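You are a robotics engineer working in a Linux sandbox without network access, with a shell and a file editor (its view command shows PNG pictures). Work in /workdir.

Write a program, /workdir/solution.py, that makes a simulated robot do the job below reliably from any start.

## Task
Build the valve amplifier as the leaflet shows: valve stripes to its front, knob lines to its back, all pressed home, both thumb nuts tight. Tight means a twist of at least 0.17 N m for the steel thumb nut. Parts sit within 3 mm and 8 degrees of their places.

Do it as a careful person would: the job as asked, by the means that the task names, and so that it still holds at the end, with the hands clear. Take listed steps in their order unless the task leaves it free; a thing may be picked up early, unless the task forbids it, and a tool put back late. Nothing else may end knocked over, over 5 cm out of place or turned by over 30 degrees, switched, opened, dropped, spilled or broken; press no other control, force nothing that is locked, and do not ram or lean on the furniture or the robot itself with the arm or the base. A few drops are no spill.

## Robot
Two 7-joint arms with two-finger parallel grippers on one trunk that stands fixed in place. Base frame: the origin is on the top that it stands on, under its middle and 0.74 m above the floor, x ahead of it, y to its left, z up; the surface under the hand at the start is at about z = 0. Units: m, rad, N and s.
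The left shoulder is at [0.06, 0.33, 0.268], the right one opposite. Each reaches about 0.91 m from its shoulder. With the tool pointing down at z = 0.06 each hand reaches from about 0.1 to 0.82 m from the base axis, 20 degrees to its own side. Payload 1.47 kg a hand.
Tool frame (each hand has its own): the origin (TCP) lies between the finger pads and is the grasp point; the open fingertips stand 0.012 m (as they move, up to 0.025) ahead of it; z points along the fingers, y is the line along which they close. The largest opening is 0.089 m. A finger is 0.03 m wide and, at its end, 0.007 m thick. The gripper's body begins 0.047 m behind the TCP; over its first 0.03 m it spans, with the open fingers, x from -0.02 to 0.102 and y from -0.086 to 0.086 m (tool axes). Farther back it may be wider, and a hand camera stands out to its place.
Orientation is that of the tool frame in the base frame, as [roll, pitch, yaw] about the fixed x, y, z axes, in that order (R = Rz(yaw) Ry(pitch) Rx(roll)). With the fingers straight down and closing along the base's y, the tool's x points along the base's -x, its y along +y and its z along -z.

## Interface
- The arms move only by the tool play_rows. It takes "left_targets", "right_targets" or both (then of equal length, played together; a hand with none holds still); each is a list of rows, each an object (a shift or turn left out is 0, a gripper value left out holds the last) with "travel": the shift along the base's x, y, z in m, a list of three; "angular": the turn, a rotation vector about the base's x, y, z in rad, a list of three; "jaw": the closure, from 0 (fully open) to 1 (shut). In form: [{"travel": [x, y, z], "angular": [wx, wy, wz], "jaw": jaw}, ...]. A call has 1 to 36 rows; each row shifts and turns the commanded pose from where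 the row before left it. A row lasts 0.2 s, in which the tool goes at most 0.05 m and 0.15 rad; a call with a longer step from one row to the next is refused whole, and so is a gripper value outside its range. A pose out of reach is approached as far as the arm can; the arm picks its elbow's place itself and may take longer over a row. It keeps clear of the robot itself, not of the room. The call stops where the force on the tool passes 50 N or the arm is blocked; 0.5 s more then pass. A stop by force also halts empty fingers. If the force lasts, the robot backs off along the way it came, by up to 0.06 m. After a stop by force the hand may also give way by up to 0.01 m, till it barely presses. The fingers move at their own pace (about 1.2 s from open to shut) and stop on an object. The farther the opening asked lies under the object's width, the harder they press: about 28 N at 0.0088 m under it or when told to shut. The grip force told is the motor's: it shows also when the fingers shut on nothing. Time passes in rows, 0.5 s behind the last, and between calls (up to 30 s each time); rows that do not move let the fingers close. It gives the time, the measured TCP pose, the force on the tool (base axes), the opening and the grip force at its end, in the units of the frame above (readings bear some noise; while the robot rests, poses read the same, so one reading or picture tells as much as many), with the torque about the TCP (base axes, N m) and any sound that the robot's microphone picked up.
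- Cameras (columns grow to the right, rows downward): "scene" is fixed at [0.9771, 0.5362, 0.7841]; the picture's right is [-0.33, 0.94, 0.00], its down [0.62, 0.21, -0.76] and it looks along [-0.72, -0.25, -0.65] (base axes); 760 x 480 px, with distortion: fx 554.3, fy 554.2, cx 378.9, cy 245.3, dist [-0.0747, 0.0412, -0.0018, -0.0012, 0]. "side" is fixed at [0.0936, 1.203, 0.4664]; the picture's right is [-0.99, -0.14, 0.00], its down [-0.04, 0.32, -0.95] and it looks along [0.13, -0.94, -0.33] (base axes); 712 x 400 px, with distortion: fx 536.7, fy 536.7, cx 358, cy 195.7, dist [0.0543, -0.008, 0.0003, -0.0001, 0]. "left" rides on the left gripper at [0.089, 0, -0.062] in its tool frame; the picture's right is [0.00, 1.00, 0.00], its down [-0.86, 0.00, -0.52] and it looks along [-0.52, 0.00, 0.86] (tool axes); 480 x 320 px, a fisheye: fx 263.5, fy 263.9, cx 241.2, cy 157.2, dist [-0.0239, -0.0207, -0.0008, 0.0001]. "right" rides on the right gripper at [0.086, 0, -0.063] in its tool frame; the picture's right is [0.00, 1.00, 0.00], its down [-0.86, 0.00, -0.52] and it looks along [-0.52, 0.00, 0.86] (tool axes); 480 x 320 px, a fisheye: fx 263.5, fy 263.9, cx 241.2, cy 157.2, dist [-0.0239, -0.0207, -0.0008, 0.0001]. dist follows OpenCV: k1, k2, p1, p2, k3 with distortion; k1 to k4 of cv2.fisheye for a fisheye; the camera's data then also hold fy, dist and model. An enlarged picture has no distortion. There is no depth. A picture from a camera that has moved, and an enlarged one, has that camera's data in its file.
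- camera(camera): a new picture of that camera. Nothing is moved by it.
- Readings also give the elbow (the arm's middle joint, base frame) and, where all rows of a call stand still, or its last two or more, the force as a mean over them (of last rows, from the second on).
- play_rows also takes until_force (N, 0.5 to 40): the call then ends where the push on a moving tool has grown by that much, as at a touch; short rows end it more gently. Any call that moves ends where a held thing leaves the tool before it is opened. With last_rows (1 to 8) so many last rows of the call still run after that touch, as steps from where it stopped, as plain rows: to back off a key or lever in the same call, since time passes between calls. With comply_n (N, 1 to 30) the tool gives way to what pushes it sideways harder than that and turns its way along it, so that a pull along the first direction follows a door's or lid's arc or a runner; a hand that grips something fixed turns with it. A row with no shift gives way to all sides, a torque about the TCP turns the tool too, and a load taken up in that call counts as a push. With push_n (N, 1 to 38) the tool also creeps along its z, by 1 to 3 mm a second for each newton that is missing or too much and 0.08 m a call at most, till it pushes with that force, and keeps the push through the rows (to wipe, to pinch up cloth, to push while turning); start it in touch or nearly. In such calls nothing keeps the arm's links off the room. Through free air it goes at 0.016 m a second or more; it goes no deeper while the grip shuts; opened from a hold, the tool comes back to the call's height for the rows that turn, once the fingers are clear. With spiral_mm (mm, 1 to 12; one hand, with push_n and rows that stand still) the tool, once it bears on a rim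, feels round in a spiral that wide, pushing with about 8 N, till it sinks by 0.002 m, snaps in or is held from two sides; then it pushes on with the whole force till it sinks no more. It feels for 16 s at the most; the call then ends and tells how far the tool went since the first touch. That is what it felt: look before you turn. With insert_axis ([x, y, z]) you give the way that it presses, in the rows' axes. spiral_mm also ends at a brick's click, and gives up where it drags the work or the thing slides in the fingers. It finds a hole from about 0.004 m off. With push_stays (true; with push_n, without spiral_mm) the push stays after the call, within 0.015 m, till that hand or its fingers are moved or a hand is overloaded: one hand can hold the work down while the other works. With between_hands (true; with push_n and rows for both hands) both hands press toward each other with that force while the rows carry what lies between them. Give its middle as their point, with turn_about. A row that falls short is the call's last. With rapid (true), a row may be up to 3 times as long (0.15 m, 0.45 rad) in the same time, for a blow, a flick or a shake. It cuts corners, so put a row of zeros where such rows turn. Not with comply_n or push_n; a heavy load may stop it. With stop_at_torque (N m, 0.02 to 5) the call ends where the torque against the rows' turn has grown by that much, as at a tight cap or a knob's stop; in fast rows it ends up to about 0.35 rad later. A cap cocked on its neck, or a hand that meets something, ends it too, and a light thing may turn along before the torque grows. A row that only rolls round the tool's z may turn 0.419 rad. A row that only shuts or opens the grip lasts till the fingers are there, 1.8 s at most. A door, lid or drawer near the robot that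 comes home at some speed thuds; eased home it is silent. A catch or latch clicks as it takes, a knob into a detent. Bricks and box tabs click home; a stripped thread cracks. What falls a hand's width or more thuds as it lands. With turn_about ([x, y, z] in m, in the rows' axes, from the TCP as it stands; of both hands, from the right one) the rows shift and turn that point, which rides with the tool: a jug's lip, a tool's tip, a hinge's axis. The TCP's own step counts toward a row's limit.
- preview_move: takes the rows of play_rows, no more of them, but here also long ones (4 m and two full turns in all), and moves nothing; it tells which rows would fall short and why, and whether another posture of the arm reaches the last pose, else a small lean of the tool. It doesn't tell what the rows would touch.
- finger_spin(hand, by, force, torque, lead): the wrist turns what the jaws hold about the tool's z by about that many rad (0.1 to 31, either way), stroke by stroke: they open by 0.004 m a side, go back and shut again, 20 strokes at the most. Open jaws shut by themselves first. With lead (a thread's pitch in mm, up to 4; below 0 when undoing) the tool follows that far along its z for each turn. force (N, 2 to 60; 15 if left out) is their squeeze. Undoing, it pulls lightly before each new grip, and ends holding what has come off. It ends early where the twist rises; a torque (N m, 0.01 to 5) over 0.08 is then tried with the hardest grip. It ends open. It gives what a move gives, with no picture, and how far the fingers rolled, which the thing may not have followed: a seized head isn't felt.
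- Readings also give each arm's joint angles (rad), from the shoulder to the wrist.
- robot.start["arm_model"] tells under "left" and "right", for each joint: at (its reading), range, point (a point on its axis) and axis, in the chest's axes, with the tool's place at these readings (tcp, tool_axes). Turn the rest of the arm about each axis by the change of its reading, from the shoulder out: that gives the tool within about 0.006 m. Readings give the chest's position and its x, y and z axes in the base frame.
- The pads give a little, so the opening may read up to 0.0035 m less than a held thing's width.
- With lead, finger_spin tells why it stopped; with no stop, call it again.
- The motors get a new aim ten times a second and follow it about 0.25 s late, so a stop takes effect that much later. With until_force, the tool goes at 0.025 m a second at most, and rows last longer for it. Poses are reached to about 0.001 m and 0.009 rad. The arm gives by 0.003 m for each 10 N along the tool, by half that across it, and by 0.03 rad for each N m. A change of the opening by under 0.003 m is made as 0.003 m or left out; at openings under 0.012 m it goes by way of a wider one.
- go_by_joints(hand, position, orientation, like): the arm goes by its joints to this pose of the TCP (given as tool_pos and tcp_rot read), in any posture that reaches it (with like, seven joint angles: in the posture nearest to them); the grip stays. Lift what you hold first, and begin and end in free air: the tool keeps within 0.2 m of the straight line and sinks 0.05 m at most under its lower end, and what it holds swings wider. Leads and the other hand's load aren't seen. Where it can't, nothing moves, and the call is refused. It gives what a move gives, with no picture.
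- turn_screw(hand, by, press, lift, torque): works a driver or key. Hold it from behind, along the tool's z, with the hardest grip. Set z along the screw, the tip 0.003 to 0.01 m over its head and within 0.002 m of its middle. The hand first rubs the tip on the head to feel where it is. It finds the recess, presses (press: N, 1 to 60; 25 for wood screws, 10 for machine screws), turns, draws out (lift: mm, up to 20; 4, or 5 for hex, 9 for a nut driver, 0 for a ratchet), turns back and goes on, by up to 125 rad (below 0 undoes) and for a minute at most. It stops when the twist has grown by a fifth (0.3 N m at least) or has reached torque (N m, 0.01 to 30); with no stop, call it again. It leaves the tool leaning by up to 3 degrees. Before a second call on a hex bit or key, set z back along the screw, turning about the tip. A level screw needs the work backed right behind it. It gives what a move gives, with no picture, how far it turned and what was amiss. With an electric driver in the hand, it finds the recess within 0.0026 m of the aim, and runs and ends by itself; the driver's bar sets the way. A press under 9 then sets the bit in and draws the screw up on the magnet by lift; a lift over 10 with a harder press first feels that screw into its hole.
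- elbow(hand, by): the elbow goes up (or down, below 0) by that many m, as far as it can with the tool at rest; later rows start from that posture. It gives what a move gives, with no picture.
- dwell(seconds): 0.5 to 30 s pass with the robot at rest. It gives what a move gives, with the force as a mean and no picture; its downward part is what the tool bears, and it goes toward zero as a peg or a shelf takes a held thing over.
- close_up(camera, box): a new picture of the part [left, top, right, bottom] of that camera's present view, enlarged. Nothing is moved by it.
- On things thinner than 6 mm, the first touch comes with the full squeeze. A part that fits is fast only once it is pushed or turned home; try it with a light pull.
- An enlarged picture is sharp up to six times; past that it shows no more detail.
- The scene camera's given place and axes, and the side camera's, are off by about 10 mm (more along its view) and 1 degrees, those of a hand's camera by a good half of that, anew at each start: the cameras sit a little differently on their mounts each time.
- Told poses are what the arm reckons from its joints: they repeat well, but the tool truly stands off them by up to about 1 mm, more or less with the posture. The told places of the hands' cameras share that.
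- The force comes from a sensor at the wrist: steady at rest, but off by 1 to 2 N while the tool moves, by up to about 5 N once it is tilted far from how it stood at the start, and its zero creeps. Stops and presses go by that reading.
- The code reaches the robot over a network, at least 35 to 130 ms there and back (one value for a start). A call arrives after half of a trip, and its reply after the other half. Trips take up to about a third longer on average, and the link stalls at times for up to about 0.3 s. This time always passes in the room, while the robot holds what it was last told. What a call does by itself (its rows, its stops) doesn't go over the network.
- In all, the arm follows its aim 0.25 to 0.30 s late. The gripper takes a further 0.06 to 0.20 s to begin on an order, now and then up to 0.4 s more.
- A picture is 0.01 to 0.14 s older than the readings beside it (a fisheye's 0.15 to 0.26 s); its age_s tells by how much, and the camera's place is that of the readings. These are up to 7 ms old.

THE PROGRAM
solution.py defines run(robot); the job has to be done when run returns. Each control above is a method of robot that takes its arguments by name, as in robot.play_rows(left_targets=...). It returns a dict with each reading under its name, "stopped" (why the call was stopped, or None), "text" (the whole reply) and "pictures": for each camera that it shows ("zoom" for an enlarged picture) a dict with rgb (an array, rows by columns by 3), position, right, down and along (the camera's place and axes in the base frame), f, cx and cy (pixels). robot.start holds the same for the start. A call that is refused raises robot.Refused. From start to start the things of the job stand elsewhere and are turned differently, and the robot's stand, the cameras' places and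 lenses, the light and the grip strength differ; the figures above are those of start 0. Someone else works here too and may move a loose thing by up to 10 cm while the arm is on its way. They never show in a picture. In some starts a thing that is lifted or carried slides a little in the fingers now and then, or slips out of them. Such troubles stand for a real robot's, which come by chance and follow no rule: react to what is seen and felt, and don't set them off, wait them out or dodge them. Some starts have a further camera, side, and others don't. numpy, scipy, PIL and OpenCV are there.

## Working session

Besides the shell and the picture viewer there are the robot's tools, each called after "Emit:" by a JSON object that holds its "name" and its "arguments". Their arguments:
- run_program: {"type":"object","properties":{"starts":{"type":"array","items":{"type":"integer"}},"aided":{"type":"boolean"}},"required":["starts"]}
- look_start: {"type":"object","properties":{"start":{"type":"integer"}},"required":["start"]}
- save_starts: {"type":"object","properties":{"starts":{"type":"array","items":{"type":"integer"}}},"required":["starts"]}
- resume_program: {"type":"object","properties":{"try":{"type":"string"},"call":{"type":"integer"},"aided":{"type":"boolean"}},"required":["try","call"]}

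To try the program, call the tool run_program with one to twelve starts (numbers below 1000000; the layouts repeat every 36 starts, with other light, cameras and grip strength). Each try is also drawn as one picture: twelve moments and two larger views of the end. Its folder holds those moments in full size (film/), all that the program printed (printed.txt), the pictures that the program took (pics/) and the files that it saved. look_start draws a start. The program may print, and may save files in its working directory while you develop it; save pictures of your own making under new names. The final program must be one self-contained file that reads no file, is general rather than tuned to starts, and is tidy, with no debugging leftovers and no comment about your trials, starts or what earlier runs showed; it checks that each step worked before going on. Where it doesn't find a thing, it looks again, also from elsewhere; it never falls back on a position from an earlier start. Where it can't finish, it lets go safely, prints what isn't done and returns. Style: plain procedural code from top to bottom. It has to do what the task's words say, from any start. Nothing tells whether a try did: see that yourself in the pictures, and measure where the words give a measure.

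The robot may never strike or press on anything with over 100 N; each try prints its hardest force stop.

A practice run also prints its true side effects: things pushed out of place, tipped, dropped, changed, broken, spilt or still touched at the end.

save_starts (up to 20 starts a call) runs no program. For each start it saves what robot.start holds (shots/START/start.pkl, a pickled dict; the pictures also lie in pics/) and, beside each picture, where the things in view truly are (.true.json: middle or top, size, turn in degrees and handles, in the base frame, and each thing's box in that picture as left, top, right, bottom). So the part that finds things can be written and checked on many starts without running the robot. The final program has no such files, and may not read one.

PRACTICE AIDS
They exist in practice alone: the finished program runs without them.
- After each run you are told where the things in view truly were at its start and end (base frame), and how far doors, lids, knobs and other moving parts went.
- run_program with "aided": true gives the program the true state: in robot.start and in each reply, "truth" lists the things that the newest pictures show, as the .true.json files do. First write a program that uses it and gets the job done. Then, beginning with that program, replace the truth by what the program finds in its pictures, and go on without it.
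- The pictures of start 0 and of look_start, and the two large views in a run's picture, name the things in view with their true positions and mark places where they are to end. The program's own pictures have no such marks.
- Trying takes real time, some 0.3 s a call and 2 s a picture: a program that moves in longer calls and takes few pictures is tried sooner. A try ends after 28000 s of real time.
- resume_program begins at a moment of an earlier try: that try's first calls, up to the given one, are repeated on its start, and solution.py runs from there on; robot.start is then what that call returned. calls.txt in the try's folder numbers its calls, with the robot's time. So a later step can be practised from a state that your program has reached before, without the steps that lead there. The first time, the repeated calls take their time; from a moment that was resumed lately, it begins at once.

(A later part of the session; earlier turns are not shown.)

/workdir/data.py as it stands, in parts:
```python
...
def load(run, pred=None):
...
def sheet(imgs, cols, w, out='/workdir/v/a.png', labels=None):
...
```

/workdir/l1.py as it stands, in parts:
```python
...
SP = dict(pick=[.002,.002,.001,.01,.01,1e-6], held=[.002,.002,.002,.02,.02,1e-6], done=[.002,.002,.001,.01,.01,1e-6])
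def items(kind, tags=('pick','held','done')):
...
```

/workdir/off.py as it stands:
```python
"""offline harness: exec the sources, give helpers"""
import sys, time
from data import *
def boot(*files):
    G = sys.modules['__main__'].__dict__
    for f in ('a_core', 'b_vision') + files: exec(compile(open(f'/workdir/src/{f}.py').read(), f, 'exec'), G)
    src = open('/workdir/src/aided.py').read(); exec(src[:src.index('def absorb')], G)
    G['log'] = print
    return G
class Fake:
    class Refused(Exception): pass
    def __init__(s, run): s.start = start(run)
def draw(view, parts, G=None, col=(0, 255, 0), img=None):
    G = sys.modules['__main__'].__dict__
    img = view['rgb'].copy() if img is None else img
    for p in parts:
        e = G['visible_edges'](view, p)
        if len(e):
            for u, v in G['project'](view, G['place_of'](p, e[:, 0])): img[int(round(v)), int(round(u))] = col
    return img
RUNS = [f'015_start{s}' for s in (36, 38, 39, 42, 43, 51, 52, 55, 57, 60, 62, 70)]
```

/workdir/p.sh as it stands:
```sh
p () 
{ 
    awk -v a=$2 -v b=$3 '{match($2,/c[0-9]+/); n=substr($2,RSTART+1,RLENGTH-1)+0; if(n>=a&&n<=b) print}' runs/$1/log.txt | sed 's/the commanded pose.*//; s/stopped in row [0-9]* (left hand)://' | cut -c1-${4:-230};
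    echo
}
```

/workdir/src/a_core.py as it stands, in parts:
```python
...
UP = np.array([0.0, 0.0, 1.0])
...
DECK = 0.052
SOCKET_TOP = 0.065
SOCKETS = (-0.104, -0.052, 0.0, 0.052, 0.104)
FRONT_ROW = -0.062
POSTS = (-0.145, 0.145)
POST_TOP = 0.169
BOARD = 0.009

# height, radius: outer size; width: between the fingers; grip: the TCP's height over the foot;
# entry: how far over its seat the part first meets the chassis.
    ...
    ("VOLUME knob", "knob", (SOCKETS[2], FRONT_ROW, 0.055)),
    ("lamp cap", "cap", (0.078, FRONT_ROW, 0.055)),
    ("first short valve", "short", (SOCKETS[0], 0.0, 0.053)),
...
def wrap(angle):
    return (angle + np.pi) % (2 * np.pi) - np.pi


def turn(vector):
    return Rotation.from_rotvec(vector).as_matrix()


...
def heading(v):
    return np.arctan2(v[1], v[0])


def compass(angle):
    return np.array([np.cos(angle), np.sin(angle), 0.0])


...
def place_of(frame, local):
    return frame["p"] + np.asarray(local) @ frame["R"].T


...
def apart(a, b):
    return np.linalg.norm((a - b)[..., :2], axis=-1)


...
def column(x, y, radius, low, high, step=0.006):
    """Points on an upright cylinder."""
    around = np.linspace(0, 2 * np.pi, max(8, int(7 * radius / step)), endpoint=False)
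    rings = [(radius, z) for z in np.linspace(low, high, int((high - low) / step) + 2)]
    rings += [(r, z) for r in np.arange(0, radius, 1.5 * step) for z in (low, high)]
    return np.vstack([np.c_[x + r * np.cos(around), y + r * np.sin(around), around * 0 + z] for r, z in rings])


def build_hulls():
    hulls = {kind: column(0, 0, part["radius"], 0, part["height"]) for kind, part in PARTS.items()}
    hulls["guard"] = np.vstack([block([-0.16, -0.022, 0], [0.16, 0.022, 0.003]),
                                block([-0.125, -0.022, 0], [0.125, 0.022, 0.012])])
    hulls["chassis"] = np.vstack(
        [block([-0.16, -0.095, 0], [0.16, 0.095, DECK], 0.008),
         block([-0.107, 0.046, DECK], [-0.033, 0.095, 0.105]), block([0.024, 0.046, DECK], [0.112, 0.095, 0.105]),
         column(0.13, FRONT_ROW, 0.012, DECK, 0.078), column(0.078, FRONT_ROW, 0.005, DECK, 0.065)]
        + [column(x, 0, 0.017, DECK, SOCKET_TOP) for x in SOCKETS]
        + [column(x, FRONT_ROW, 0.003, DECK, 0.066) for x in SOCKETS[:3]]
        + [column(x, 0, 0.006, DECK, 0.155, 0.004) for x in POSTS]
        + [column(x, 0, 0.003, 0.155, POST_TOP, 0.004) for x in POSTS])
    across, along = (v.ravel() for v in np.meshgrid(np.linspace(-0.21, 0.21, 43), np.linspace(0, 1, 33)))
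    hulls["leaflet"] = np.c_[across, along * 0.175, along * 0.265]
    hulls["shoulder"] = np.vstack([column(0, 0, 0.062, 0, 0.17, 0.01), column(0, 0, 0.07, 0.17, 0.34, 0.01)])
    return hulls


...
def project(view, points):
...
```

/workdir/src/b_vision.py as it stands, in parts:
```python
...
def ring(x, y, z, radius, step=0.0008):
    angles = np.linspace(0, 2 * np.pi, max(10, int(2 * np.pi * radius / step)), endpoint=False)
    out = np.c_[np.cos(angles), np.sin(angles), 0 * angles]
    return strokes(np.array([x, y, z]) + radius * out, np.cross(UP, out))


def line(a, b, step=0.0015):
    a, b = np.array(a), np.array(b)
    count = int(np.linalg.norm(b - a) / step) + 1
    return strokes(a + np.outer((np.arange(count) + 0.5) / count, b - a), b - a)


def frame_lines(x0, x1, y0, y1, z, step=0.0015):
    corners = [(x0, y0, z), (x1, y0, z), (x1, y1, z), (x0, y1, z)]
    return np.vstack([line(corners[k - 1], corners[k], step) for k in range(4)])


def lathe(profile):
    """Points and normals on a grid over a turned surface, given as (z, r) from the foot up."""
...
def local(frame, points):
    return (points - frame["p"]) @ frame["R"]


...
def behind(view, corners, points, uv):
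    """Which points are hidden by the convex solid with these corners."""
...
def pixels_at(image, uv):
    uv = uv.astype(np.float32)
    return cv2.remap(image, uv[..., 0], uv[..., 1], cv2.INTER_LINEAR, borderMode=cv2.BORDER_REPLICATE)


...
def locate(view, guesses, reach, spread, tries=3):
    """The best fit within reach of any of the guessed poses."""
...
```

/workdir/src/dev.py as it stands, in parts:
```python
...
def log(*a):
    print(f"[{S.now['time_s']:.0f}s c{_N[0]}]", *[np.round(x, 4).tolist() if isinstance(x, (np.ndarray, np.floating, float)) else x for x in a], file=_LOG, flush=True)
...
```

```bash
cd /workdir; . ./p.sh; grep -n "SEATED" runs/015_start36/log.txt | cut -c1-100; p 015_start36 55 76 200; p 015_start36 205 250 200
```

```text
37:[83s c79] SEATED GAIN knob [-0.4082, 0.2271, 1.0] 0 0.0
55:[111s c97] SEATED TONE knob [-0.223, 0.1954, 0.0] 0 0.0
70:[138s c112] SEATED VOLUME knob [-0.0378, -0.8362, 0.0] 0 0.0
88:[167s c130] SEATED lamp cap [1.2401, -0.8837, 1.0] 0 13.0
106:[205s c148] SEATED first short valve [-1.3705, 0.0634, 0.0] 0 -1.0
122:[232s c164] SEATED second short valve [-0.1852, 0.0317, 0.0] 0 0.0
136:[260s c178] SEATED first shield [-0.3705, 0.0634, 0.0] 0 -160.0
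150:[290s c192] SEATED second shield [-0.1852, 0.0317, 0.0] 0 -70.0
166:[320s c208] SEATED first tall valve [0.0, 0.0, 0.0] 0 0.0
182:[348s c224] SEATED second tall valve [0.1852, -0.0317, 0.0] 0 0.0
200:[379s c242] SEATED fat valve [0.3705, -0.0634, 0.0] 0 0.0
214:[403s c257] SEATED valve guard [0.0, 1.0, 0.0] 0 -180.0
231:[435s c274] SEATED left thumb nut [-0.9396, 0.0883, -0.5] 0 47.0
247:[468s c290] SEATED right thumb nut [0.9396, -0.0883, -0.5] 0 0.0
[40s c55]  . calibrate/travel l [0.275, 0.2176, 0.1403] F [0.1, 0.4, -0.5] w 0.0888 q3,7 0.84 1.482
[41s c56]  . calibrate/rest l [0.275, 0.2176, 0.1403] F [0.0, 0.4, -0.4] w 0.0888 q3,7 0.84 1.482
[44s c58]  . calibrate/travel l [0.2775, 0.1781, 0.2504] F [0.1, 0.5, -0.4] w 0.0888 q3,7 0.7 1.588
[45s c59]  . calibrate/rest l [0.2775, 0.1782, 0.2504] F [0.1, 0.4, -0.4] w 0.0888 q3,7 0.7 1.588
[49s c61]  . calibrate/travel l [0.2399, 0.2361, 0.2496] F [0.2, -0.2, -0.1] w 0.0888 q3,7 0.18 -0.183
[50s c62]  . calibrate/rest l [0.2399, 0.236, 0.2496] F [0.1, -0.2, -0.1] w 0.0888 q3,7 0.18 -0.183
[50s c63] choose knob 2.6011 left -2.2689 -1.5359 0.0225 0.0075 0.0 0.7815
[56s c64]  . do/travel l [0.3008, -0.0302, 0.0831] F [-0.1, -0.1, -0.4] w 0.042 q3,7 0.333 -1.237
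[59s c66]  . do/feel_along l [0.3008, -0.0306, 0.0381] F [0.2, 0.1, -0.4] w 0.042 q3,7 0.311 -1.18
[60s c67]  . do/set_fingers l [0.3009, -0.0306, 0.038] F [0.0, 0.1, -0.5] w 0.022 q3,7 0.311 -1.18
[61s c68]  . do/rise l [0.3007, -0.0297, 0.063] F [0.3, 0.1, -0.5] w 0.022 q3,7 0.332 -1.213
[66s c69]  . do/travel l [0.2099, 0.3198, 0.1158] F [0.1, -0.1, -0.8] w 0.022 q3,7 -0.686 -0.902
[66s c71] INHAND GAIN knob [-0.1956, -1.1789, -0.1993] tilt 0 yaw -0.3416 
[68s c72]  . do l [0.2098, 0.32, 0.1001] F [0.2, -0.1, -0.3] w 0.022 q3,7 -0.974 -0.702
[70s c73]  . do/feel_along l [0.2092, 0.3201, 0.0939] F [-0.2, 0.4, -0.3] w 0.022 q3,7 -1.072 -0.642  the force on the tool changed by as much as was asked; 
[78s c74]  . do l [0.2092, 0.3203, 0.0852] F [-3.1, 0.8, -0.2] w 0.022 q3,7 -1.131 -0.663 left hand out of reach, approached as far as the arm can: row 6, 7, 8 (row 6: joint 2, 4 at its end (1 is at t
[79s c75]  . do l [0.2093, 0.3202, 0.0849] F [-7.4, 1.3, 5.4] w 0.022 q3,7 -1.183 -0.602 left hand out of reach, approached as far as the arm can: row 1 (row 1: joint 2, 4 at its end (1 is at the shou
[79s c75] RESULT GAIN knob False 0.0009
[81s c76]  . do/set_fingers l [0.2092, 0.3202, 0.085] F [0.2, -0.1, -0.3] w 0.0312 q3,7 -1.182 -0.602

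[319s c205]  . do/rise l [0.2746, 0.2177, 0.1839] F [-0.2, -0.2, -1.0] w 0.038 q3,7 0.88 1.588
[319s c206]  . do/rise l [0.2753, 0.2187, 0.1933] F [0.0, -0.1, -1.1] w 0.038 q3,7 0.853 1.585
[320s c207]  . do/rest l [0.2754, 0.2187, 0.1931] F [0.0, -0.2, -1.2] w 0.038 q3,7 0.855 1.585
[320s c208] SEATED first tall valve [0.0, 0.0, 0.0] 0 0.0
[320s c208] choose tall 1.5144 left 2.1118 1.9548 0.03 0.0166 0.0 0.4056
[324s c209]  . do/travel l [0.2072, 0.5481, 0.1495] F [0.0, 0.3, -1.3] w 0.0492 q3,7 0.316 0.946
[328s c211]  . do/feel_along l [0.2073, 0.5485, 0.0877] F [-0.1, -0.2, -1.1] w 0.0492 q3,7 0.356 0.953
[330s c212]  . do/set_fingers l [0.2073, 0.5485, 0.0876] F [0.0, -0.2, -0.7] w 0.0296 q3,7 0.356 0.953
[331s c213]  . do/rise l [0.2069, 0.5477, 0.1124] F [0.3, 0.2, -1.7] w 0.0296 q3,7 0.333 0.953
[336s c214]  . do/travel l [0.2775, 0.1664, 0.1635] F [0.1, -0.1, -1.4] w 0.0296 q3,7 1.031 1.681
[336s c216] INHAND second tall valve [-0.5199, 0.826, -0.105] tilt 0 yaw -0.1191 
[338s c217]  . do l [0.2761, 0.1668, 0.1475] F [0.3, 0.0, -1.7] w 0.0296 q3,7 1.073 1.707
[341s c218]  . do/feel_along l [0.2768, 0.1661, 0.1316] F [0.2, 0.0, -1.0] w 0.0296 q3,7 1.126 1.707  the force on the tool changed by as much as was asked; 
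[343s c219]  . do l [0.2773, 0.1664, 0.1306] F [-4.6, 5.9, 24.7] w 0.0296 q3,7 1.129 1.709 heard: snap
[343s c219] RESULT second tall valve True -0.0004
[344s c220]  . do/set_fingers l [0.2772, 0.1664, 0.1306] F [0.0, -0.2, -1.2] w 0.038 q3,7 1.129 1.709
[346s c221]  . do/rise l [0.2761, 0.1665, 0.1828] F [0.0, 0.2, -1.3] w 0.038 q3,7 0.967 1.721
[347s c222]  . do/rise l [0.2775, 0.1663, 0.1929] F [0.1, -0.1, -1.3] w 0.038 q3,7 0.941 1.723
[348s c223]  . do/rest l [0.2775, 0.1662, 0.1929] F [-0.1, 0.1, -1.4] w 0.038 q3,7 0.942 1.723
[348s c224] SEATED second tall valve [0.1852, -0.0317, 0.0] 0 0.0
[348s c224] choose fat 1.7996 left 2.3736 1.7802 0.0295 0.0121 0.0 0.3198
[349s c225]  . swing/rise l [0.2769, 0.1665, 0.3] F [-0.1, -0.2, -1.5] w 0.038 q3,7 0.724 1.74
[351s c226]  . travel/swing l [0.2838, 0.4594, 0.3197] F [-0.1, -0.3, -1.1] w 0.038 q3,7 0.009 1.843
[354s c227]  . do/travel l [0.2838, 0.4585, 0.1564] F [0.1, 0.3, -1.2] w 0.0572 q3,7 0.026 1.84
[358s c229]  . do/feel_along l [0.2842, 0.4586, 0.0884] F [0.1, -0.2, -1.2] w 0.0572 q3,7 0.035 1.838
[360s c230]  . do/set_fingers l [0.2841, 0.4586, 0.0882] F [0.1, -0.2, -1.0] w 0.0372 q3,7 0.035 1.838
[361s c231]  . do/rise l [0.2844, 0.4585, 0.1135] F [0.1, 0.0, -1.7] w 0.0372 q3,7 0.035 1.836
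[366s c232]  . do/travel l [0.2782, 0.1134, 0.1645] F [0.3, 0.3, -1.7] w 0.0372 q3,7 0.826 2.087
[366s c234] INHAND fat valve [0.2781, -0.1329, 0.3003] tilt 0 yaw 0.0334 
[368s c235]  . do l [0.2791, 0.1137, 0.148] F [0.2, 0.2, -1.6] w 0.0372 q3,7 0.86 2.086
[371s c236]  . do/feel_along l [0.2798, 0.1135, 0.1326] F [-0.1, -0.1, -0.6] w 0.0372 q3,7 0.897 2.086  the force on the tool changed by as much as was asked; 
[373s c237]  . do l [0.2799, 0.1132, 0.1314] F [-9.0, 6.1, 24.5] w 0.0372 q3,7 0.899 2.084 heard: snap
[373s c237] RESULT fat valve True 0.0004
[375s c238]  . do/set_fingers l [0.2796, 0.1137, 0.1313] F [0.3, -0.3, -0.9] w 0.046 q3,7 0.899 2.084
[377s c239]  . do/rise l [0.279, 0.114, 0.1889] F [0.2, -0.1, -1.1] w 0.046 q3,7 0.775 2.091
[378s c240]  . do/rise l [0.2805, 0.113, 0.1985] F [-0.2, 0.3, -1.1] w 0.046 q3,7 0.763 2.093
[379s c241]  . do/rest l [0.2804, 0.1132, 0.1983] F [-0.2, 0.4, -1.0] w 0.046 q3,7 0.763 2.093
[379s c242] SEATED fat valve [0.3705, -0.0634, 0.0] 0 0.0
[379s c242] choose guard 0.3039 left 0.0 1.6057 0.03 0.0136 0.2775 0.0
[383s c243]  . do/travel l [0.3205, -0.1653, 0.0891] F [0.2, 0.1, -1.3] w 0.064 q3,7 0.962 1.525
[386s c246]  . do/feel_along l [0.3202, -0.1653, 0.0426] F [-0.1, -0.1, -1.4] w 0.064 q3,7 0.881 1.559
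[388s c247]  . do/set_fingers l [0.3203, -0.1653, 0.0429] F [0.3, -0.2, -1.1] w 0.044 q3,7 0.883 1.559
[390s c248]  . do/rise l [0.3205, -0.1646, 0.0673] F [0.2, 0.1, -2.7] w 0.044 q3,7 0.915 1.534
[394s c249]  . do/travel l [0.2757, 0.2175, 0.208] F [-0.2, 0.0, -2.5] w 0.044 q3,7 0.572 1.602
```

```bash
cd /workdir; cat > l5.py <<'EOF'
exec(open('l1.py').read().split('if __name__')[0])
A={}
for kind in ('short','tall','fat','knob','cap','nut','shield','guard'):
    I=items(kind,('pick','held','done','near'))
    for it in I:
        tag=it[0]['tag'][0]
        it[1]=locate(it[0],[it[1]],.002,np.array(SP.get(tag,SP['pick']))+[0,0,0,0,0,.01*(kind=='guard')],1)
        for k in ('field','maps','slack'): it[0].pop(k,None)
        it[0]['rgb']=cv2.imencode('.png',it[0]['rgb'])[1]
    pickle.dump(I,open(f'/tmp/items_{kind}.pkl','wb'))
EOF
time python3 l5.py
cat > l6.py <<'EOF'
from off import *
boot('models')
def its(kind):
    I=pickle.load(open(f'/tmp/items_{kind}.pkl','rb'))
    for it in I: it[0]['rgb']=cv2.imdecode(it[0]['rgb'],1)
    return I
if __name__=='__main__':
  ims=[];L=[]
  for kind in ('short','tall','fat'):
    I=its(kind); seen=0
    for v,t,pr in I:
        e=local(t,v['at']); az=np.degrees(wrap(heading(e)+np.pi/2))
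        if v['tag'][0]=='near' and (abs(az)>50 or apart(e,0*e)<.1): continue
        if v['tag'][0]=='done' and abs(az)>60: continue
        seen+=1
        if seen%5 or seen>40: continue
        a=np.radians(np.arange(-150,-30,.6)); zr=[(.031,r) for r in np.arange(.011,.0162,.00016)]+[(z,.0162) for z in np.arange(.031,.009,-.00016)]
        P=np.array([np.c_[r*np.cos(a),r*np.sin(a),z+0*a] for z,r in zr])
        im=pixels_at(v['rgb'],project(v,place_of(t,P))); im[32,::4]=(0,255,0); im[::4,100]=(0,255,0)
        ims.append(im);L.append(f"{v['tag'][0]} az {az:.0f} el {np.degrees(np.arctan2(e[2]-.03,apart(e,0*e))):.0f}")
  sheet(ims,6,220,labels=L)
EOF
python3 l6.py
```

```text
real	0m45.893s
user	0m45.012s
sys	0m1.029s
```

View /workdir/v/a.png

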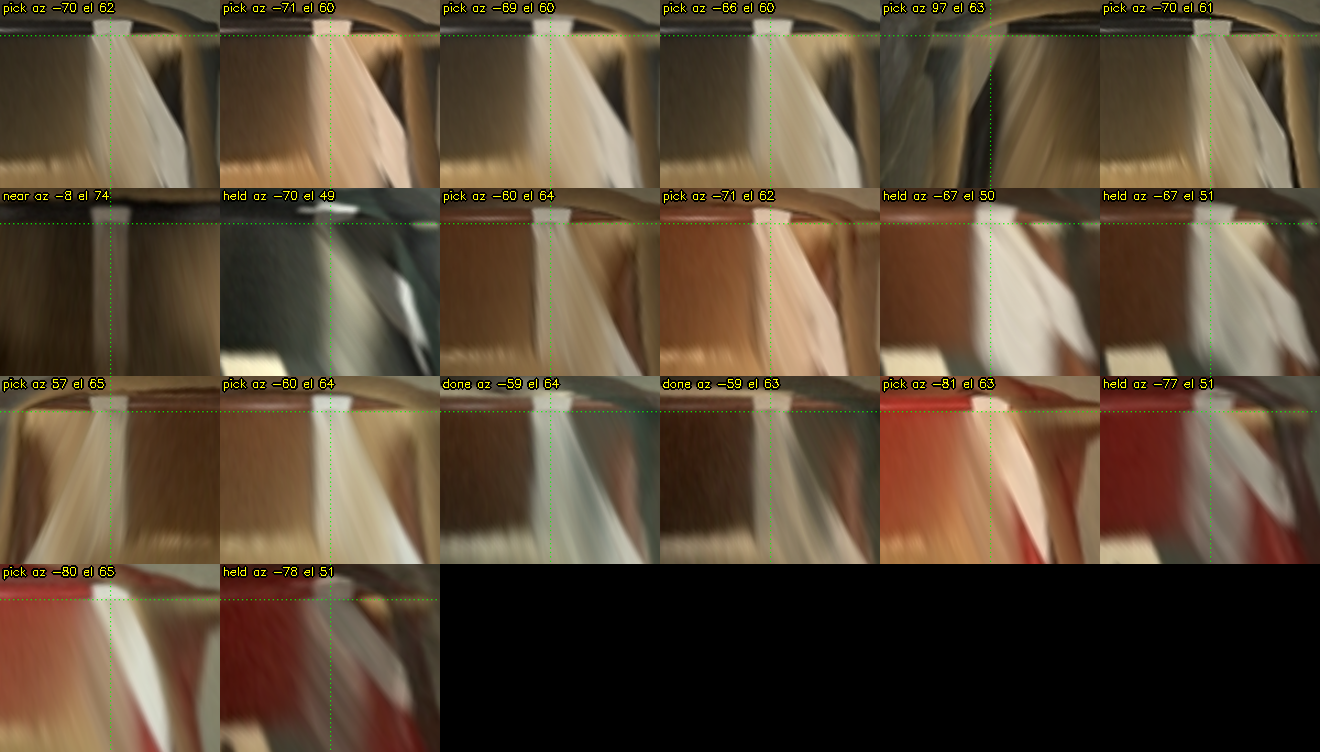

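```bash
cd /workdir; cat > src/c_shapes.py <<'EOF'


# ---------------------------------------------------------------- what the things look like

def millimetres(values):
    return np.array(values, float) / 1000


def dome(z, radius, height):
    return [(z + height * np.sin(a), radius * np.cos(a)) for a in np.linspace(0, np.pi / 2, 7)]


def valve_shape(glass, height, getter_radius):
    """A valve's solid profile, rings and glass."""
    getter = height - 8.2
    solid = [(12, 0), (12, 15.9), (31, 15.9), (31, 0), (getter, 0)] + dome(getter, getter_radius, 7.4)
    rings = [(12, 15.9), (31, 15.9), (39.5, 11.3), (height - 17.4, 11.3), (getter, getter_radius)]
    return solid, rings, glass


# Profiles and rings as (z, r) in mm.
TURNED = {
    "knob": ([(0, 0), (0, 13.4), (3, 13.4), (3.3, 11.4), (17.8, 10.8), (17.8, 0)], [(0, 13.4), (3, 13.4), (17.8, 10.8)]),
    "cap": ([(0, 0), (0, 10.5), (8.8, 10.5), (8.9, 9.4), (12.3, 8.8), (17.6, 4.9), (17.6, 0)],
            [(0, 10.5), (8.8, 10.5), (8.8, 9.4), (17.6, 4.9)]),
    "nut": ([(0, 0), (0, 7), (4.6, 7), (4.7, 12.2), (16.5, 12.2), (17, 11.9), (17, 0)],
            [(0, 3.9), (0, 7), (4.7, 12.2), (17, 11.9), (17, 3.9)]),
    "shield": ([(0, 0), (0, 19.3), (65.8, 19.3), (65.8, 0)],
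               [(0, 17.9), (0, 19.3), (8.7, 19.3), (57.3, 19.3), (65.8, 19.3), (65.8, 17.9)]),
    "short": valve_shape([(31, 14.1)] + dome(61, 14.1, 12.7), 74, 12.5),
    "tall": valve_shape([(31, 14.7)] + dome(77.2, 14.7, 12.5), 90, 12.7),
    "fat": valve_shape([(31, 13.4), (64.5, 19), (79.3, 14)] + dome(85.5, 14, 10.5), 96, 12.1),
    "cup": ([(0, 0), (0, 14.5), (13, 14.5), (13, 0)], [(0, 14.5), (13, 14.5), (13, 11)]),
}


def chassis_edges():
    edges = [frame_lines(-0.1596, 0.1596, -0.0945, 0.0945, 0.0498, 0.004), ring(PILOT, FRONT_ROW, 0.0547, 0.0113)]
    for x in SOCKETS:
        edges += [ring(x, 0, SOCKET_TOP, 0.00444), ring(x, 0, SOCKET_TOP - 0.0004, 0.01642, 0.0015),
                  frame_lines(x - 0.002, x + 0.002, -0.016, -0.011, SOCKET_TOP, 0.001)]
        edges += [ring(x + 0.00872 * np.cos(a), 0.00872 * np.sin(a), SOCKET_TOP, 0.00163)
                  for a in np.radians(np.arange(22.5, 360, 45))]
    for x in DIALS:
        for a in np.radians(np.arange(-45, 226, 27)):
            for flank in (-0.0005, 0.0005):
                centre = [x, FRONT_ROW, DECK + 0.0002] + flank * compass(a + np.pi / 2)
                edges.append(line(centre + 0.015 * compass(a), centre + 0.0172 * compass(a), 0.001))
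    for x in POSTS:
        edges += [ring(x, 0, 0.155, 0.0055), ring(x, 0, POST_TOP, 0.0025)]
    return np.vstack(edges)


def guard_edges():
    face = 0.0024
    edges = [ring(x, 0, face, 0.0109) for x in SOCKETS] + [ring(x, 0, face, 0.004) for x in POSTS]
    for s in (-1, 1):
        edges += [line([s * 0.16, -0.022, face], [s * 0.16, 0.022, face]),
                  line([-0.13, s * 0.022, 0.0115], [0.13, s * 0.022, 0.0115], 0.003)]
        edges += [line([end * 0.13, s * 0.022, face], [end * 0.16, s * 0.022, face]) for end in (-1, 1)]
    return np.vstack(edges)


def leaflet_edges():
    sheet = np.vstack([frame_lines(-0.21, 0.21, 0, 0.297, 0, 0.006), frame_lines(0.044, 0.158, 0.011, 0.075, 0, 0.004)])
    return sheet @ turn([LEAFLET_SLOPE, 0, 0]).T


PROFILES = {kind: millimetres(shape[0]) for kind, shape in TURNED.items()}
SURFACES = {kind: [lathe(millimetres(profile)) for profile in shape[::2]] for kind, shape in TURNED.items()}
EDGES = {kind: np.vstack([ring(0, 0, z, r) for z, r in millimetres(shape[1])]) for kind, shape in TURNED.items()}
EDGES.update(chassis=chassis_edges(), guard=guard_edges(), leaflet=leaflet_edges())


def polar(angles, radius, z):
    return np.stack(np.broadcast_arrays(radius * np.cos(angles), radius * np.sin(angles), z), -1)


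def colours_at(view, part, points):
    """The colours at points in the part's frame; not a number where they don't show."""
    points = place_of(part, points.reshape(-1, 3))
    uv = project(view, points)
    hidden = ((uv < 1) | (uv > np.array(view["rgb"].shape[1::-1]) - 2)).any(1)
    for corners in view.get("screens", ()):
        hidden |= behind(view, corners, points, uv)
    colours = pixels_at(view["rgb"].astype(np.float32), uv[:, None])[:, 0]
    colours[hidden] = np.nan
    return colours


def band(values, half, gap):
    """For each degree: the mean over a band of that half width, and the means on its two flanks."""
    def mean_over(low, high):
        return np.mean([np.roll(values, -k) for k in range(low, high + 1)], axis=0)
    return mean_over(-half, half), mean_over(-half - gap - 8, -half - gap), mean_over(half + gap, half + gap + 8)


def read_mark(view, part):
    """The part turned on its axis to where its line or stripe shows, and how clearly that shows."""
    angles = np.radians(np.arange(360.0))
    eye = local(part, view["at"])
    if part["kind"] == "knob":
        points = polar(angles[:, None], np.linspace(0.005, 0.0088, 5), 0.018)
        values = -np.log(colours_at(view, part, points).reshape(360, -1).mean(1) + 8)
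        inside, *flanks = band(values, 7, 9)
        mark = np.pi / 2
    else:
        points = polar(angles[:, None], np.linspace(0.0147, 0.0156, 3), 0.0312)
        values = np.log(colours_at(view, part, points).min(1).reshape(360, -1).mean(1) + 15)
        inside, *flanks = band(values, 7, 5)
        inside[abs(wrap(angles - heading(eye))) > 1.6] = np.nan
        mark = -np.pi / 2
    contrast = np.nan_to_num(inside - np.fmax(*flanks))
    best = contrast.argmax()
    near = (best + np.arange(-16, 17)) % 360
    weight = np.nan_to_num(np.clip((values[near] - inside[best]) / (contrast[best] + 1e-6) + 0.7, 0, 0.5)) + 1e-9
    angle = angles[best] + np.radians(weight @ np.arange(-16, 17) / weight.sum())
    return dict(part, R=part["R"] @ turn(UP * (angle - mark))), contrast[best]
EOF
python3 - <<'EOF'
s=open('/workdir/src/a_core.py').read()
s=s.replace('''FRONT_ROW = -0.062
''','''FRONT_ROW = -0.062
DIALS = (-0.105, -0.052, 0.001)
PILOT = 0.078
''').replace("BOARD = 0.009\n","BOARD = 0.009\nLEAFLET_SLOPE = 1.1\n")
for k,n in enumerate(("GAIN","TONE","VOLUME")): s=s.replace(f'("{n} knob", "knob", (SOCKETS[{k}]',f'("{n} knob", "knob", (DIALS[{k}]')
s=s.replace('"cap", (0.078,','"cap", (PILOT,').replace("column(0.078, FRONT_ROW","column(PILOT, FRONT_ROW").replace("for x in SOCKETS[:3]]","for x in DIALS]")
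s=s.replace("along * 0.175, along * 0.265]","along * 0.135, along * 0.265]")
open('/workdir/src/a_core.py','w').write(s)
EOF
sed -i "s/boot('models')/boot('c_shapes')/" l6.py
cat > l7.py <<'EOF'
exec(open('l6.py').read().split('if __name__')[0])
for kind in ('knob','short','tall','fat'):
    R=[]
    for v,t,pr in its(kind):
        e=local(t,v['at']); az=np.degrees(wrap(heading(e)+np.pi/2))
        t2,c=read_mark(v,t); err=np.degrees(wrap(heading(t2['R'][:,0])-heading(pr['R'][:,0])))
        R.append((v['tag'][0],az,c,err,t['score']))
    for tag in ('pick','held','done','near'):
        A=np.array([r[1:] for r in R if r[0]==tag and r[4]>.3]); ok=abs(A[:,2])<6
        print(kind,tag,len(A),'ok',ok.sum(),'err %.1f+-%.1f'%(A[ok,2].mean(),A[ok,2].std()),'c',np.quantile(A[ok,1],[0,.1,.5]).round(2),'bad(az,c,err)',[tuple(np.round(a[:3],2).tolist()) for a in A[~ok][np.argsort(-A[~ok,1])][:4]])
EOF
python3 l7.py
```

```text
knob pick 35 ok 35 err 0.3+-1.5 c [0.65 0.74 1.07] bad(az,c,err) []
knob held 31 ok 25 err 0.5+-1.3 c [0.27 0.34 0.68] bad(az,c,err) [(159.43, 0.71, 102.05), (160.63, 0.71, 102.12), (-88.5, 0.31, -13.9), (-103.25, 0.26, -58.4)]
knob done 30 ok 29 err 0.5+-1.0 c [0.72 0.79 0.99] bad(az,c,err) [(101.93, 0.04, 121.98)]
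knob near 60 ok 60 err -0.2+-0.7 c [0.87 0.97 1.11] bad(az,c,err) []
short pick 22 ok 20 err 0.4+-0.4 c [0.8  0.89 1.12] bad(az,c,err) [(97.21, 0.2, 165.61), (-110.97, 0.14, -50.33)]
short held 21 ok 15 err -0.7+-1.9 c [0.31 0.46 0.6 ] bad(az,c,err) [(-110.68, 0.37, -83.81), (-68.88, 0.31, -52.39), (-69.9, 0.3, -46.3), (-71.15, 0.3, -60.27)]
short done 21 ok 20 err 0.8+-0.7 c [0.35 0.82 1.  ] bad(az,c,err) [(-110.88, 0.22, -67.83)]
short near 29 ok 2 err -0.1+-0.3 c [1.05 1.07 1.14] bad(az,c,err) [(113.12, 0.16, 177.41), (-168.85, 0.11, -97.77), (-175.49, 0.11, -115.64), (171.63, 0.1, -103.51)]
tall pick 18 ok 18 err 0.2+-0.4 c [0.56 0.79 1.04] bad(az,c,err) []
tall held 18 ok 18 err 1.1+-1.1 c [0.55 0.6  0.88] bad(az,c,err) []
tall done 18 ok 18 err 0.5+-0.6 c [0.7  0.77 0.96] bad(az,c,err) []
tall near 22 ok 2 err -0.4+-0.4 c [0.77 0.77 0.77] bad(az,c,err) [(160.81, 0.12, -122.47), (155.52, 0.12, -128.49), (154.4, 0.11, -128.26), (153.16, 0.11, -130.62)]
fat pick 10 ok 10 err -0.2+-0.4 c [0.91 0.96 1.11] bad(az,c,err) []
fat held 10 ok 10 err 1.0+-0.5 c [0.67 0.75 0.99] bad(az,c,err) []
fat done 10 ok 10 err -0.7+-1.4 c [0.66 0.71 0.92] bad(az,c,err) []
fat near 13 ok 1 err 0.5+-0.0 c [0.4 0.4 0.4] bad(az,c,err) [(-152.39, 0.2, -100.6), (178.94, 0.18, 107.96), (174.72, 0.18, 111.32), (171.75, 0.17, 107.74)]
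```

```bash
cd /workdir; cat > l8.py <<'EOF'
exec(open('l6.py').read().split('if __name__')[0])
ims=[];L=[]
for kind in ('knob','short'):
    Y=[]
    for v,t,pr in its(kind):
        if v['tag'][0]=='pick': Y.append(int(np.degrees(heading(pr['R'][:,0]))))
        t2,c=read_mark(v,t); err=np.degrees(wrap(heading(t2['R'][:,0])-heading(pr['R'][:,0])))
        if v['tag'][0]=='held' and abs(err)>3 and len(ims)<(8 if kind=='knob' else 12):
            im=draw(v,[t]); 
            for c_ in v['screens']: cv2.polylines(im,[cv2.convexHull(project(v,c_).astype(np.int32))],True,(0,128,255))
            ims.append(im); L.append(f'{c:.2f} {err:.0f}')
    print(kind,sorted(Y))
sheet(ims,4,340,labels=L)
EOF
python3 l8.py
```

```text
knob [-152, -130, -130, -130, -130, -130, -130, -130, -130, -130, -129, -128, -109, -109, -109, -109, -109, -109, -87, -63, -59, -59, -59, -59, -59, -59, -59, -59, -58, 1, 13, 55, 66, 133, 137]
short [-121, -119, -119, -119, -119, -119, -119, -119, -119, -119, -66, -65, -65, -65, -65, -65, -65, -65, -65, -65, -64, 68]
```

View /workdir/v/a.png

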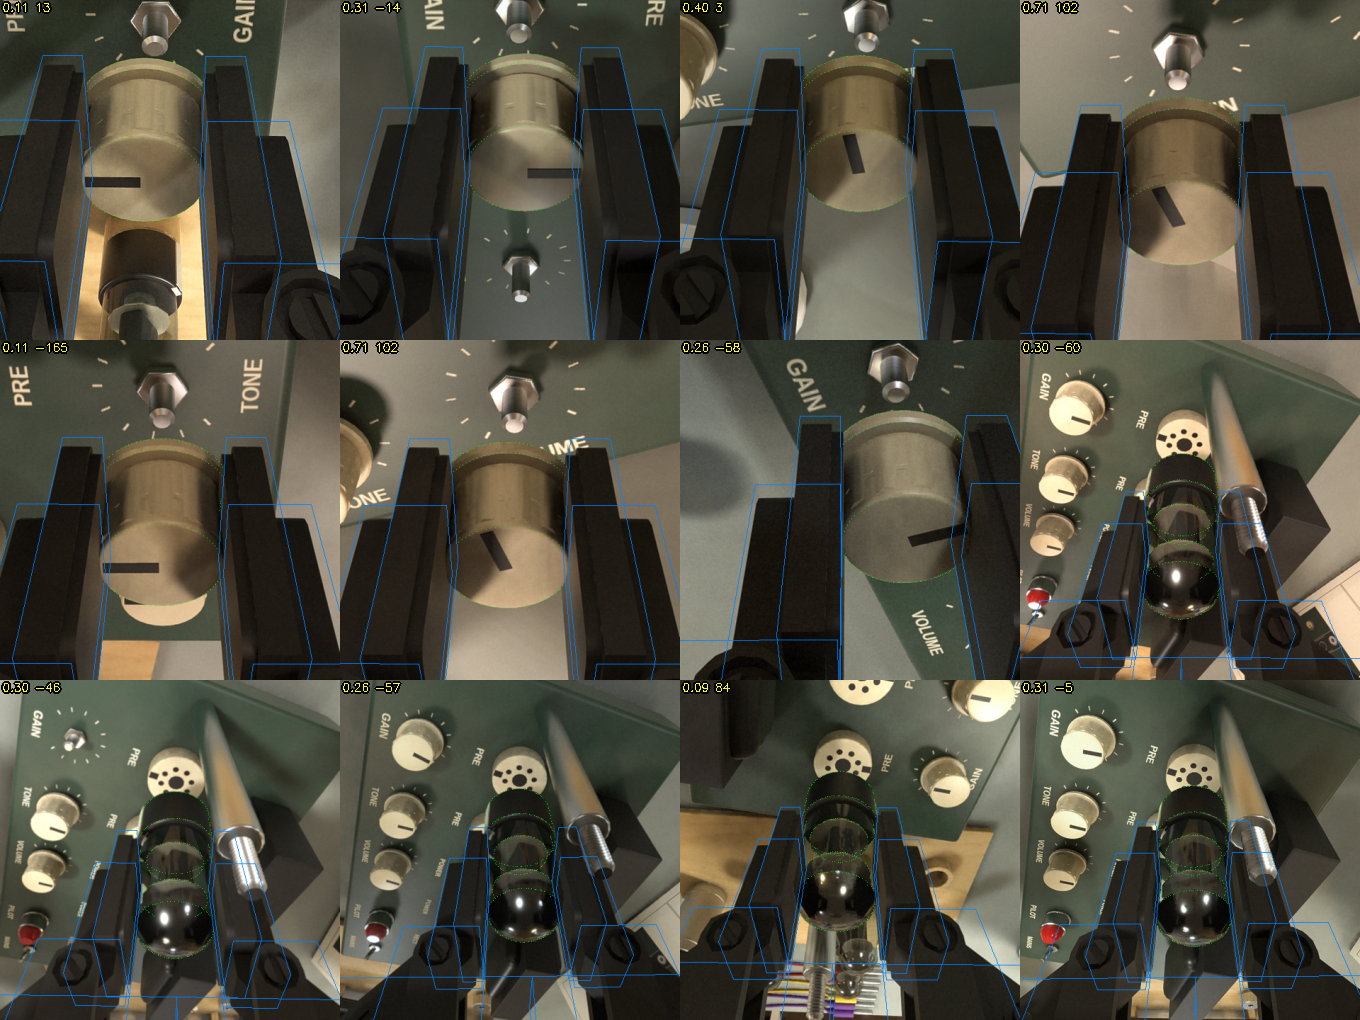

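```bash
cd /workdir; python3 - <<'EOF'
s=open('src/c_shapes.py').read()
s=s[:s.index('def colours_at')]+'''def colours_at(view, part, points):
    """The colours at points given in the part's frame."""
    uv = project(view, place_of(part, points.reshape(-1, 1, 3)))
    return pixels_at(view["rgb"].astype(np.float32), uv).reshape(points.shape)


def read_mark(view, part, within=np.pi):
    """The part turned on its axis to where its line or stripe shows, and how clearly that shows."""
    turns = np.radians(np.arange(-180.0, 180))
    if part["kind"] == "knob":
        along, across = np.meshgrid(np.linspace(3, 8.4, 8), [-2.3, -1.8, -0.8, 0.8, 1.8, 2.3], indexing="ij")
        points = polar(turns[:, None, None] + np.arctan2(along, across), np.hypot(along, across), ZK)
        values = -np.log(colours_at(view, part, points / 1000).mean(-1) + 8)
        shows = abs(turns) <= within
    else:
        radius, offset = np.meshgrid([14.7, 15.1, 15.5], np.radians([-18, -12, -6, 6, 12, 18]), indexing="ij")
        points = polar(turns[:, None, None] + offset - np.pi / 2, radius, ZV)
        values = np.log(colours_at(view, part, points / 1000).min(-1) + 15)
        shows = (abs(turns) <= within) & (abs(wrap(turns - np.pi / 2 - heading(local(part, view["at"])))) < 1.6)
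    before, inside, after = np.moveaxis(values.reshape(360, -1, 3, 2).mean(-1), -1, 0)
    contrast = (inside - np.maximum(before, after)).mean(1) * shows
    best = contrast.argmax()
    near = np.arange(-12, 13)
    weight = np.maximum(contrast[(best + near) % 360] - contrast[best] / 2, 1e-9)
    angle = turns[best] + np.radians(weight @ near / weight.sum())
    return dict(part, R=part["R"] @ turn(UP * angle)), contrast[best]
'''
open('src/c_shapes.py','w').write(s)
EOF
cat > l7.py <<'EOF'
exec(open('l6.py').read().split('if __name__')[0])
for kind in ('knob','short','tall','fat'):
  I=its(kind)
  for ZK,ZV in ((17.8,30.8),(18.2,31.2),(18.6,31.6)):
    R=[]
    for v,t,pr in I:
        e=local(t,v['at']); az=np.degrees(wrap(heading(e)+np.pi/2))
        t2,c=read_mark(v,t,.5 if v['tag'][0]=='held' else 4); err=np.degrees(wrap(heading(t2['R'][:,0])-heading(pr['R'][:,0])))
        R.append((v['tag'][0],az,c,err,t['score']))
    for tag in ('pick','held','done'):
        A=np.array([r[1:] for r in R if r[0]==tag and r[4]>.3]); ok=abs(A[:,2])<6
        print(kind,ZK,tag,len(A),'ok',ok.sum(),'err %.1f+-%.1f'%(A[ok,2].mean(),A[ok,2].std()),'c',np.quantile(A[ok,1],[0,.1,.5]).round(2),[tuple(np.round(a[:3],2).tolist()) for a in A[~ok][np.argsort(-A[~ok,1])][:2]])
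EOF
python3 l7.py
```

```text
knob 17.8 pick 35 ok 35 err 0.5+-2.6 c [0.73 0.77 1.1 ] []
knob 17.8 held 31 ok 30 err 0.7+-1.6 c [0.22 0.38 0.7 ] [(-88.5, 0.59, -6.0)]
knob 17.8 done 30 ok 29 err 0.9+-2.0 c [0.64 0.71 0.97] [(101.93, 0.01, 114.35)]
knob 18.2 pick 35 ok 35 err 0.1+-1.3 c [0.72 0.76 1.12] []
knob 18.2 held 31 ok 31 err -0.4+-1.7 c [0.19 0.38 0.66] []
knob 18.2 done 30 ok 29 err 0.2+-0.6 c [0.64 0.71 0.96] [(101.93, 0.01, 116.1)]
knob 18.6 pick 35 ok 35 err -0.4+-1.6 c [0.69 0.76 1.09] []
knob 18.6 held 31 ok 21 err -0.1+-2.1 c [0.17 0.3  0.6 ] [(93.16, 1.31, -7.11), (83.12, 1.31, -6.55)]
knob 18.6 done 30 ok 29 err -0.5+-1.6 c [0.63 0.71 0.95] [(101.93, 0.01, 118.48)]
short 17.8 pick 22 ok 20 err 0.7+-0.9 c [0.74 0.85 1.05] [(97.21, 0.15, 166.93), (-110.97, 0.1, -49.1)]
short 17.8 held 21 ok 19 err 1.3+-1.9 c [0.23 0.28 0.54] [(97.17, -0.0, 180.0), (-110.68, -0.0, -180.0)]
short 17.8 done 21 ok 19 err 1.4+-1.0 c [0.62 0.82 0.96] [(97.74, 0.18, -171.83), (-110.88, 0.16, -67.73)]
short 18.2 pick 22 ok 20 err 0.2+-0.4 c [0.82 0.85 1.08] [(97.21, 0.15, 166.5), (-110.97, 0.09, -50.59)]
short 18.2 held 21 ok 20 err 0.7+-1.9 c [0.13 0.24 0.53] [(-110.68, 0.05, -20.0)]
short 18.2 done 21 ok 19 err 0.8+-0.6 c [0.64 0.81 0.98] [(97.74, 0.17, -172.21), (-110.88, 0.15, -68.02)]
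short 18.6 pick 22 ok 20 err -0.3+-0.2 c [0.85 0.91 1.1 ] [(97.21, 0.16, 165.99), (-110.97, 0.08, -51.38)]
short 18.6 held 21 ok 19 err -0.6+-1.6 c [0.19 0.3  0.55] [(97.17, 0.14, 6.71), (-110.68, 0.05, -20.46)]
short 18.6 done 21 ok 19 err 0.2+-0.4 c [0.65 0.81 1.01] [(97.74, 0.17, -172.5), (-110.88, 0.11, -68.19)]
tall 17.8 pick 18 ok 18 err 0.6+-0.8 c [0.49 0.78 1.  ] []
tall 17.8 held 18 ok 18 err 2.1+-1.9 c [0.5  0.6  0.83] []
tall 17.8 done 18 ok 18 err 1.0+-1.2 c [0.6  0.75 0.9 ] []
tall 18.2 pick 18 ok 18 err 0.2+-0.4 c [0.51 0.76 0.97] []
tall 18.2 held 18 ok 18 err 1.4+-1.0 c [0.51 0.61 0.84] []
tall 18.2 done 18 ok 18 err 0.6+-0.6 c [0.61 0.74 0.89] []
tall 18.6 pick 18 ok 18 err -0.2+-0.6 c [0.5  0.77 1.  ] []
tall 18.6 held 18 ok 18 err 0.8+-0.4 c [0.52 0.61 0.84] []
tall 18.6 done 18 ok 18 err 0.2+-0.4 c [0.61 0.73 0.88] []
fat 17.8 pick 10 ok 10 err 0.4+-0.5 c [0.91 0.95 1.03] []
fat 17.8 held 10 ok 10 err 2.1+-0.5 c [0.61 0.65 0.9 ] []
fat 17.8 done 10 ok 10 err 0.4+-0.4 c [0.58 0.61 0.89] []
fat 18.2 pick 10 ok 10 err -0.3+-0.5 c [0.9  0.94 1.04] []
fat 18.2 held 10 ok 10 err 0.9+-0.5 c [0.6  0.67 0.88] []
fat 18.2 done 10 ok 10 err -0.3+-0.4 c [0.56 0.6  0.88] []
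fat 18.6 pick 10 ok 10 err -1.0+-0.4 c [0.9  0.92 1.02] []
fat 18.6 held 10 ok 10 err -0.2+-0.4 c [0.59 0.67 0.86] []
fat 18.6 done 10 ok 10 err -1.0+-0.4 c [0.55 0.59 0.86] []
```

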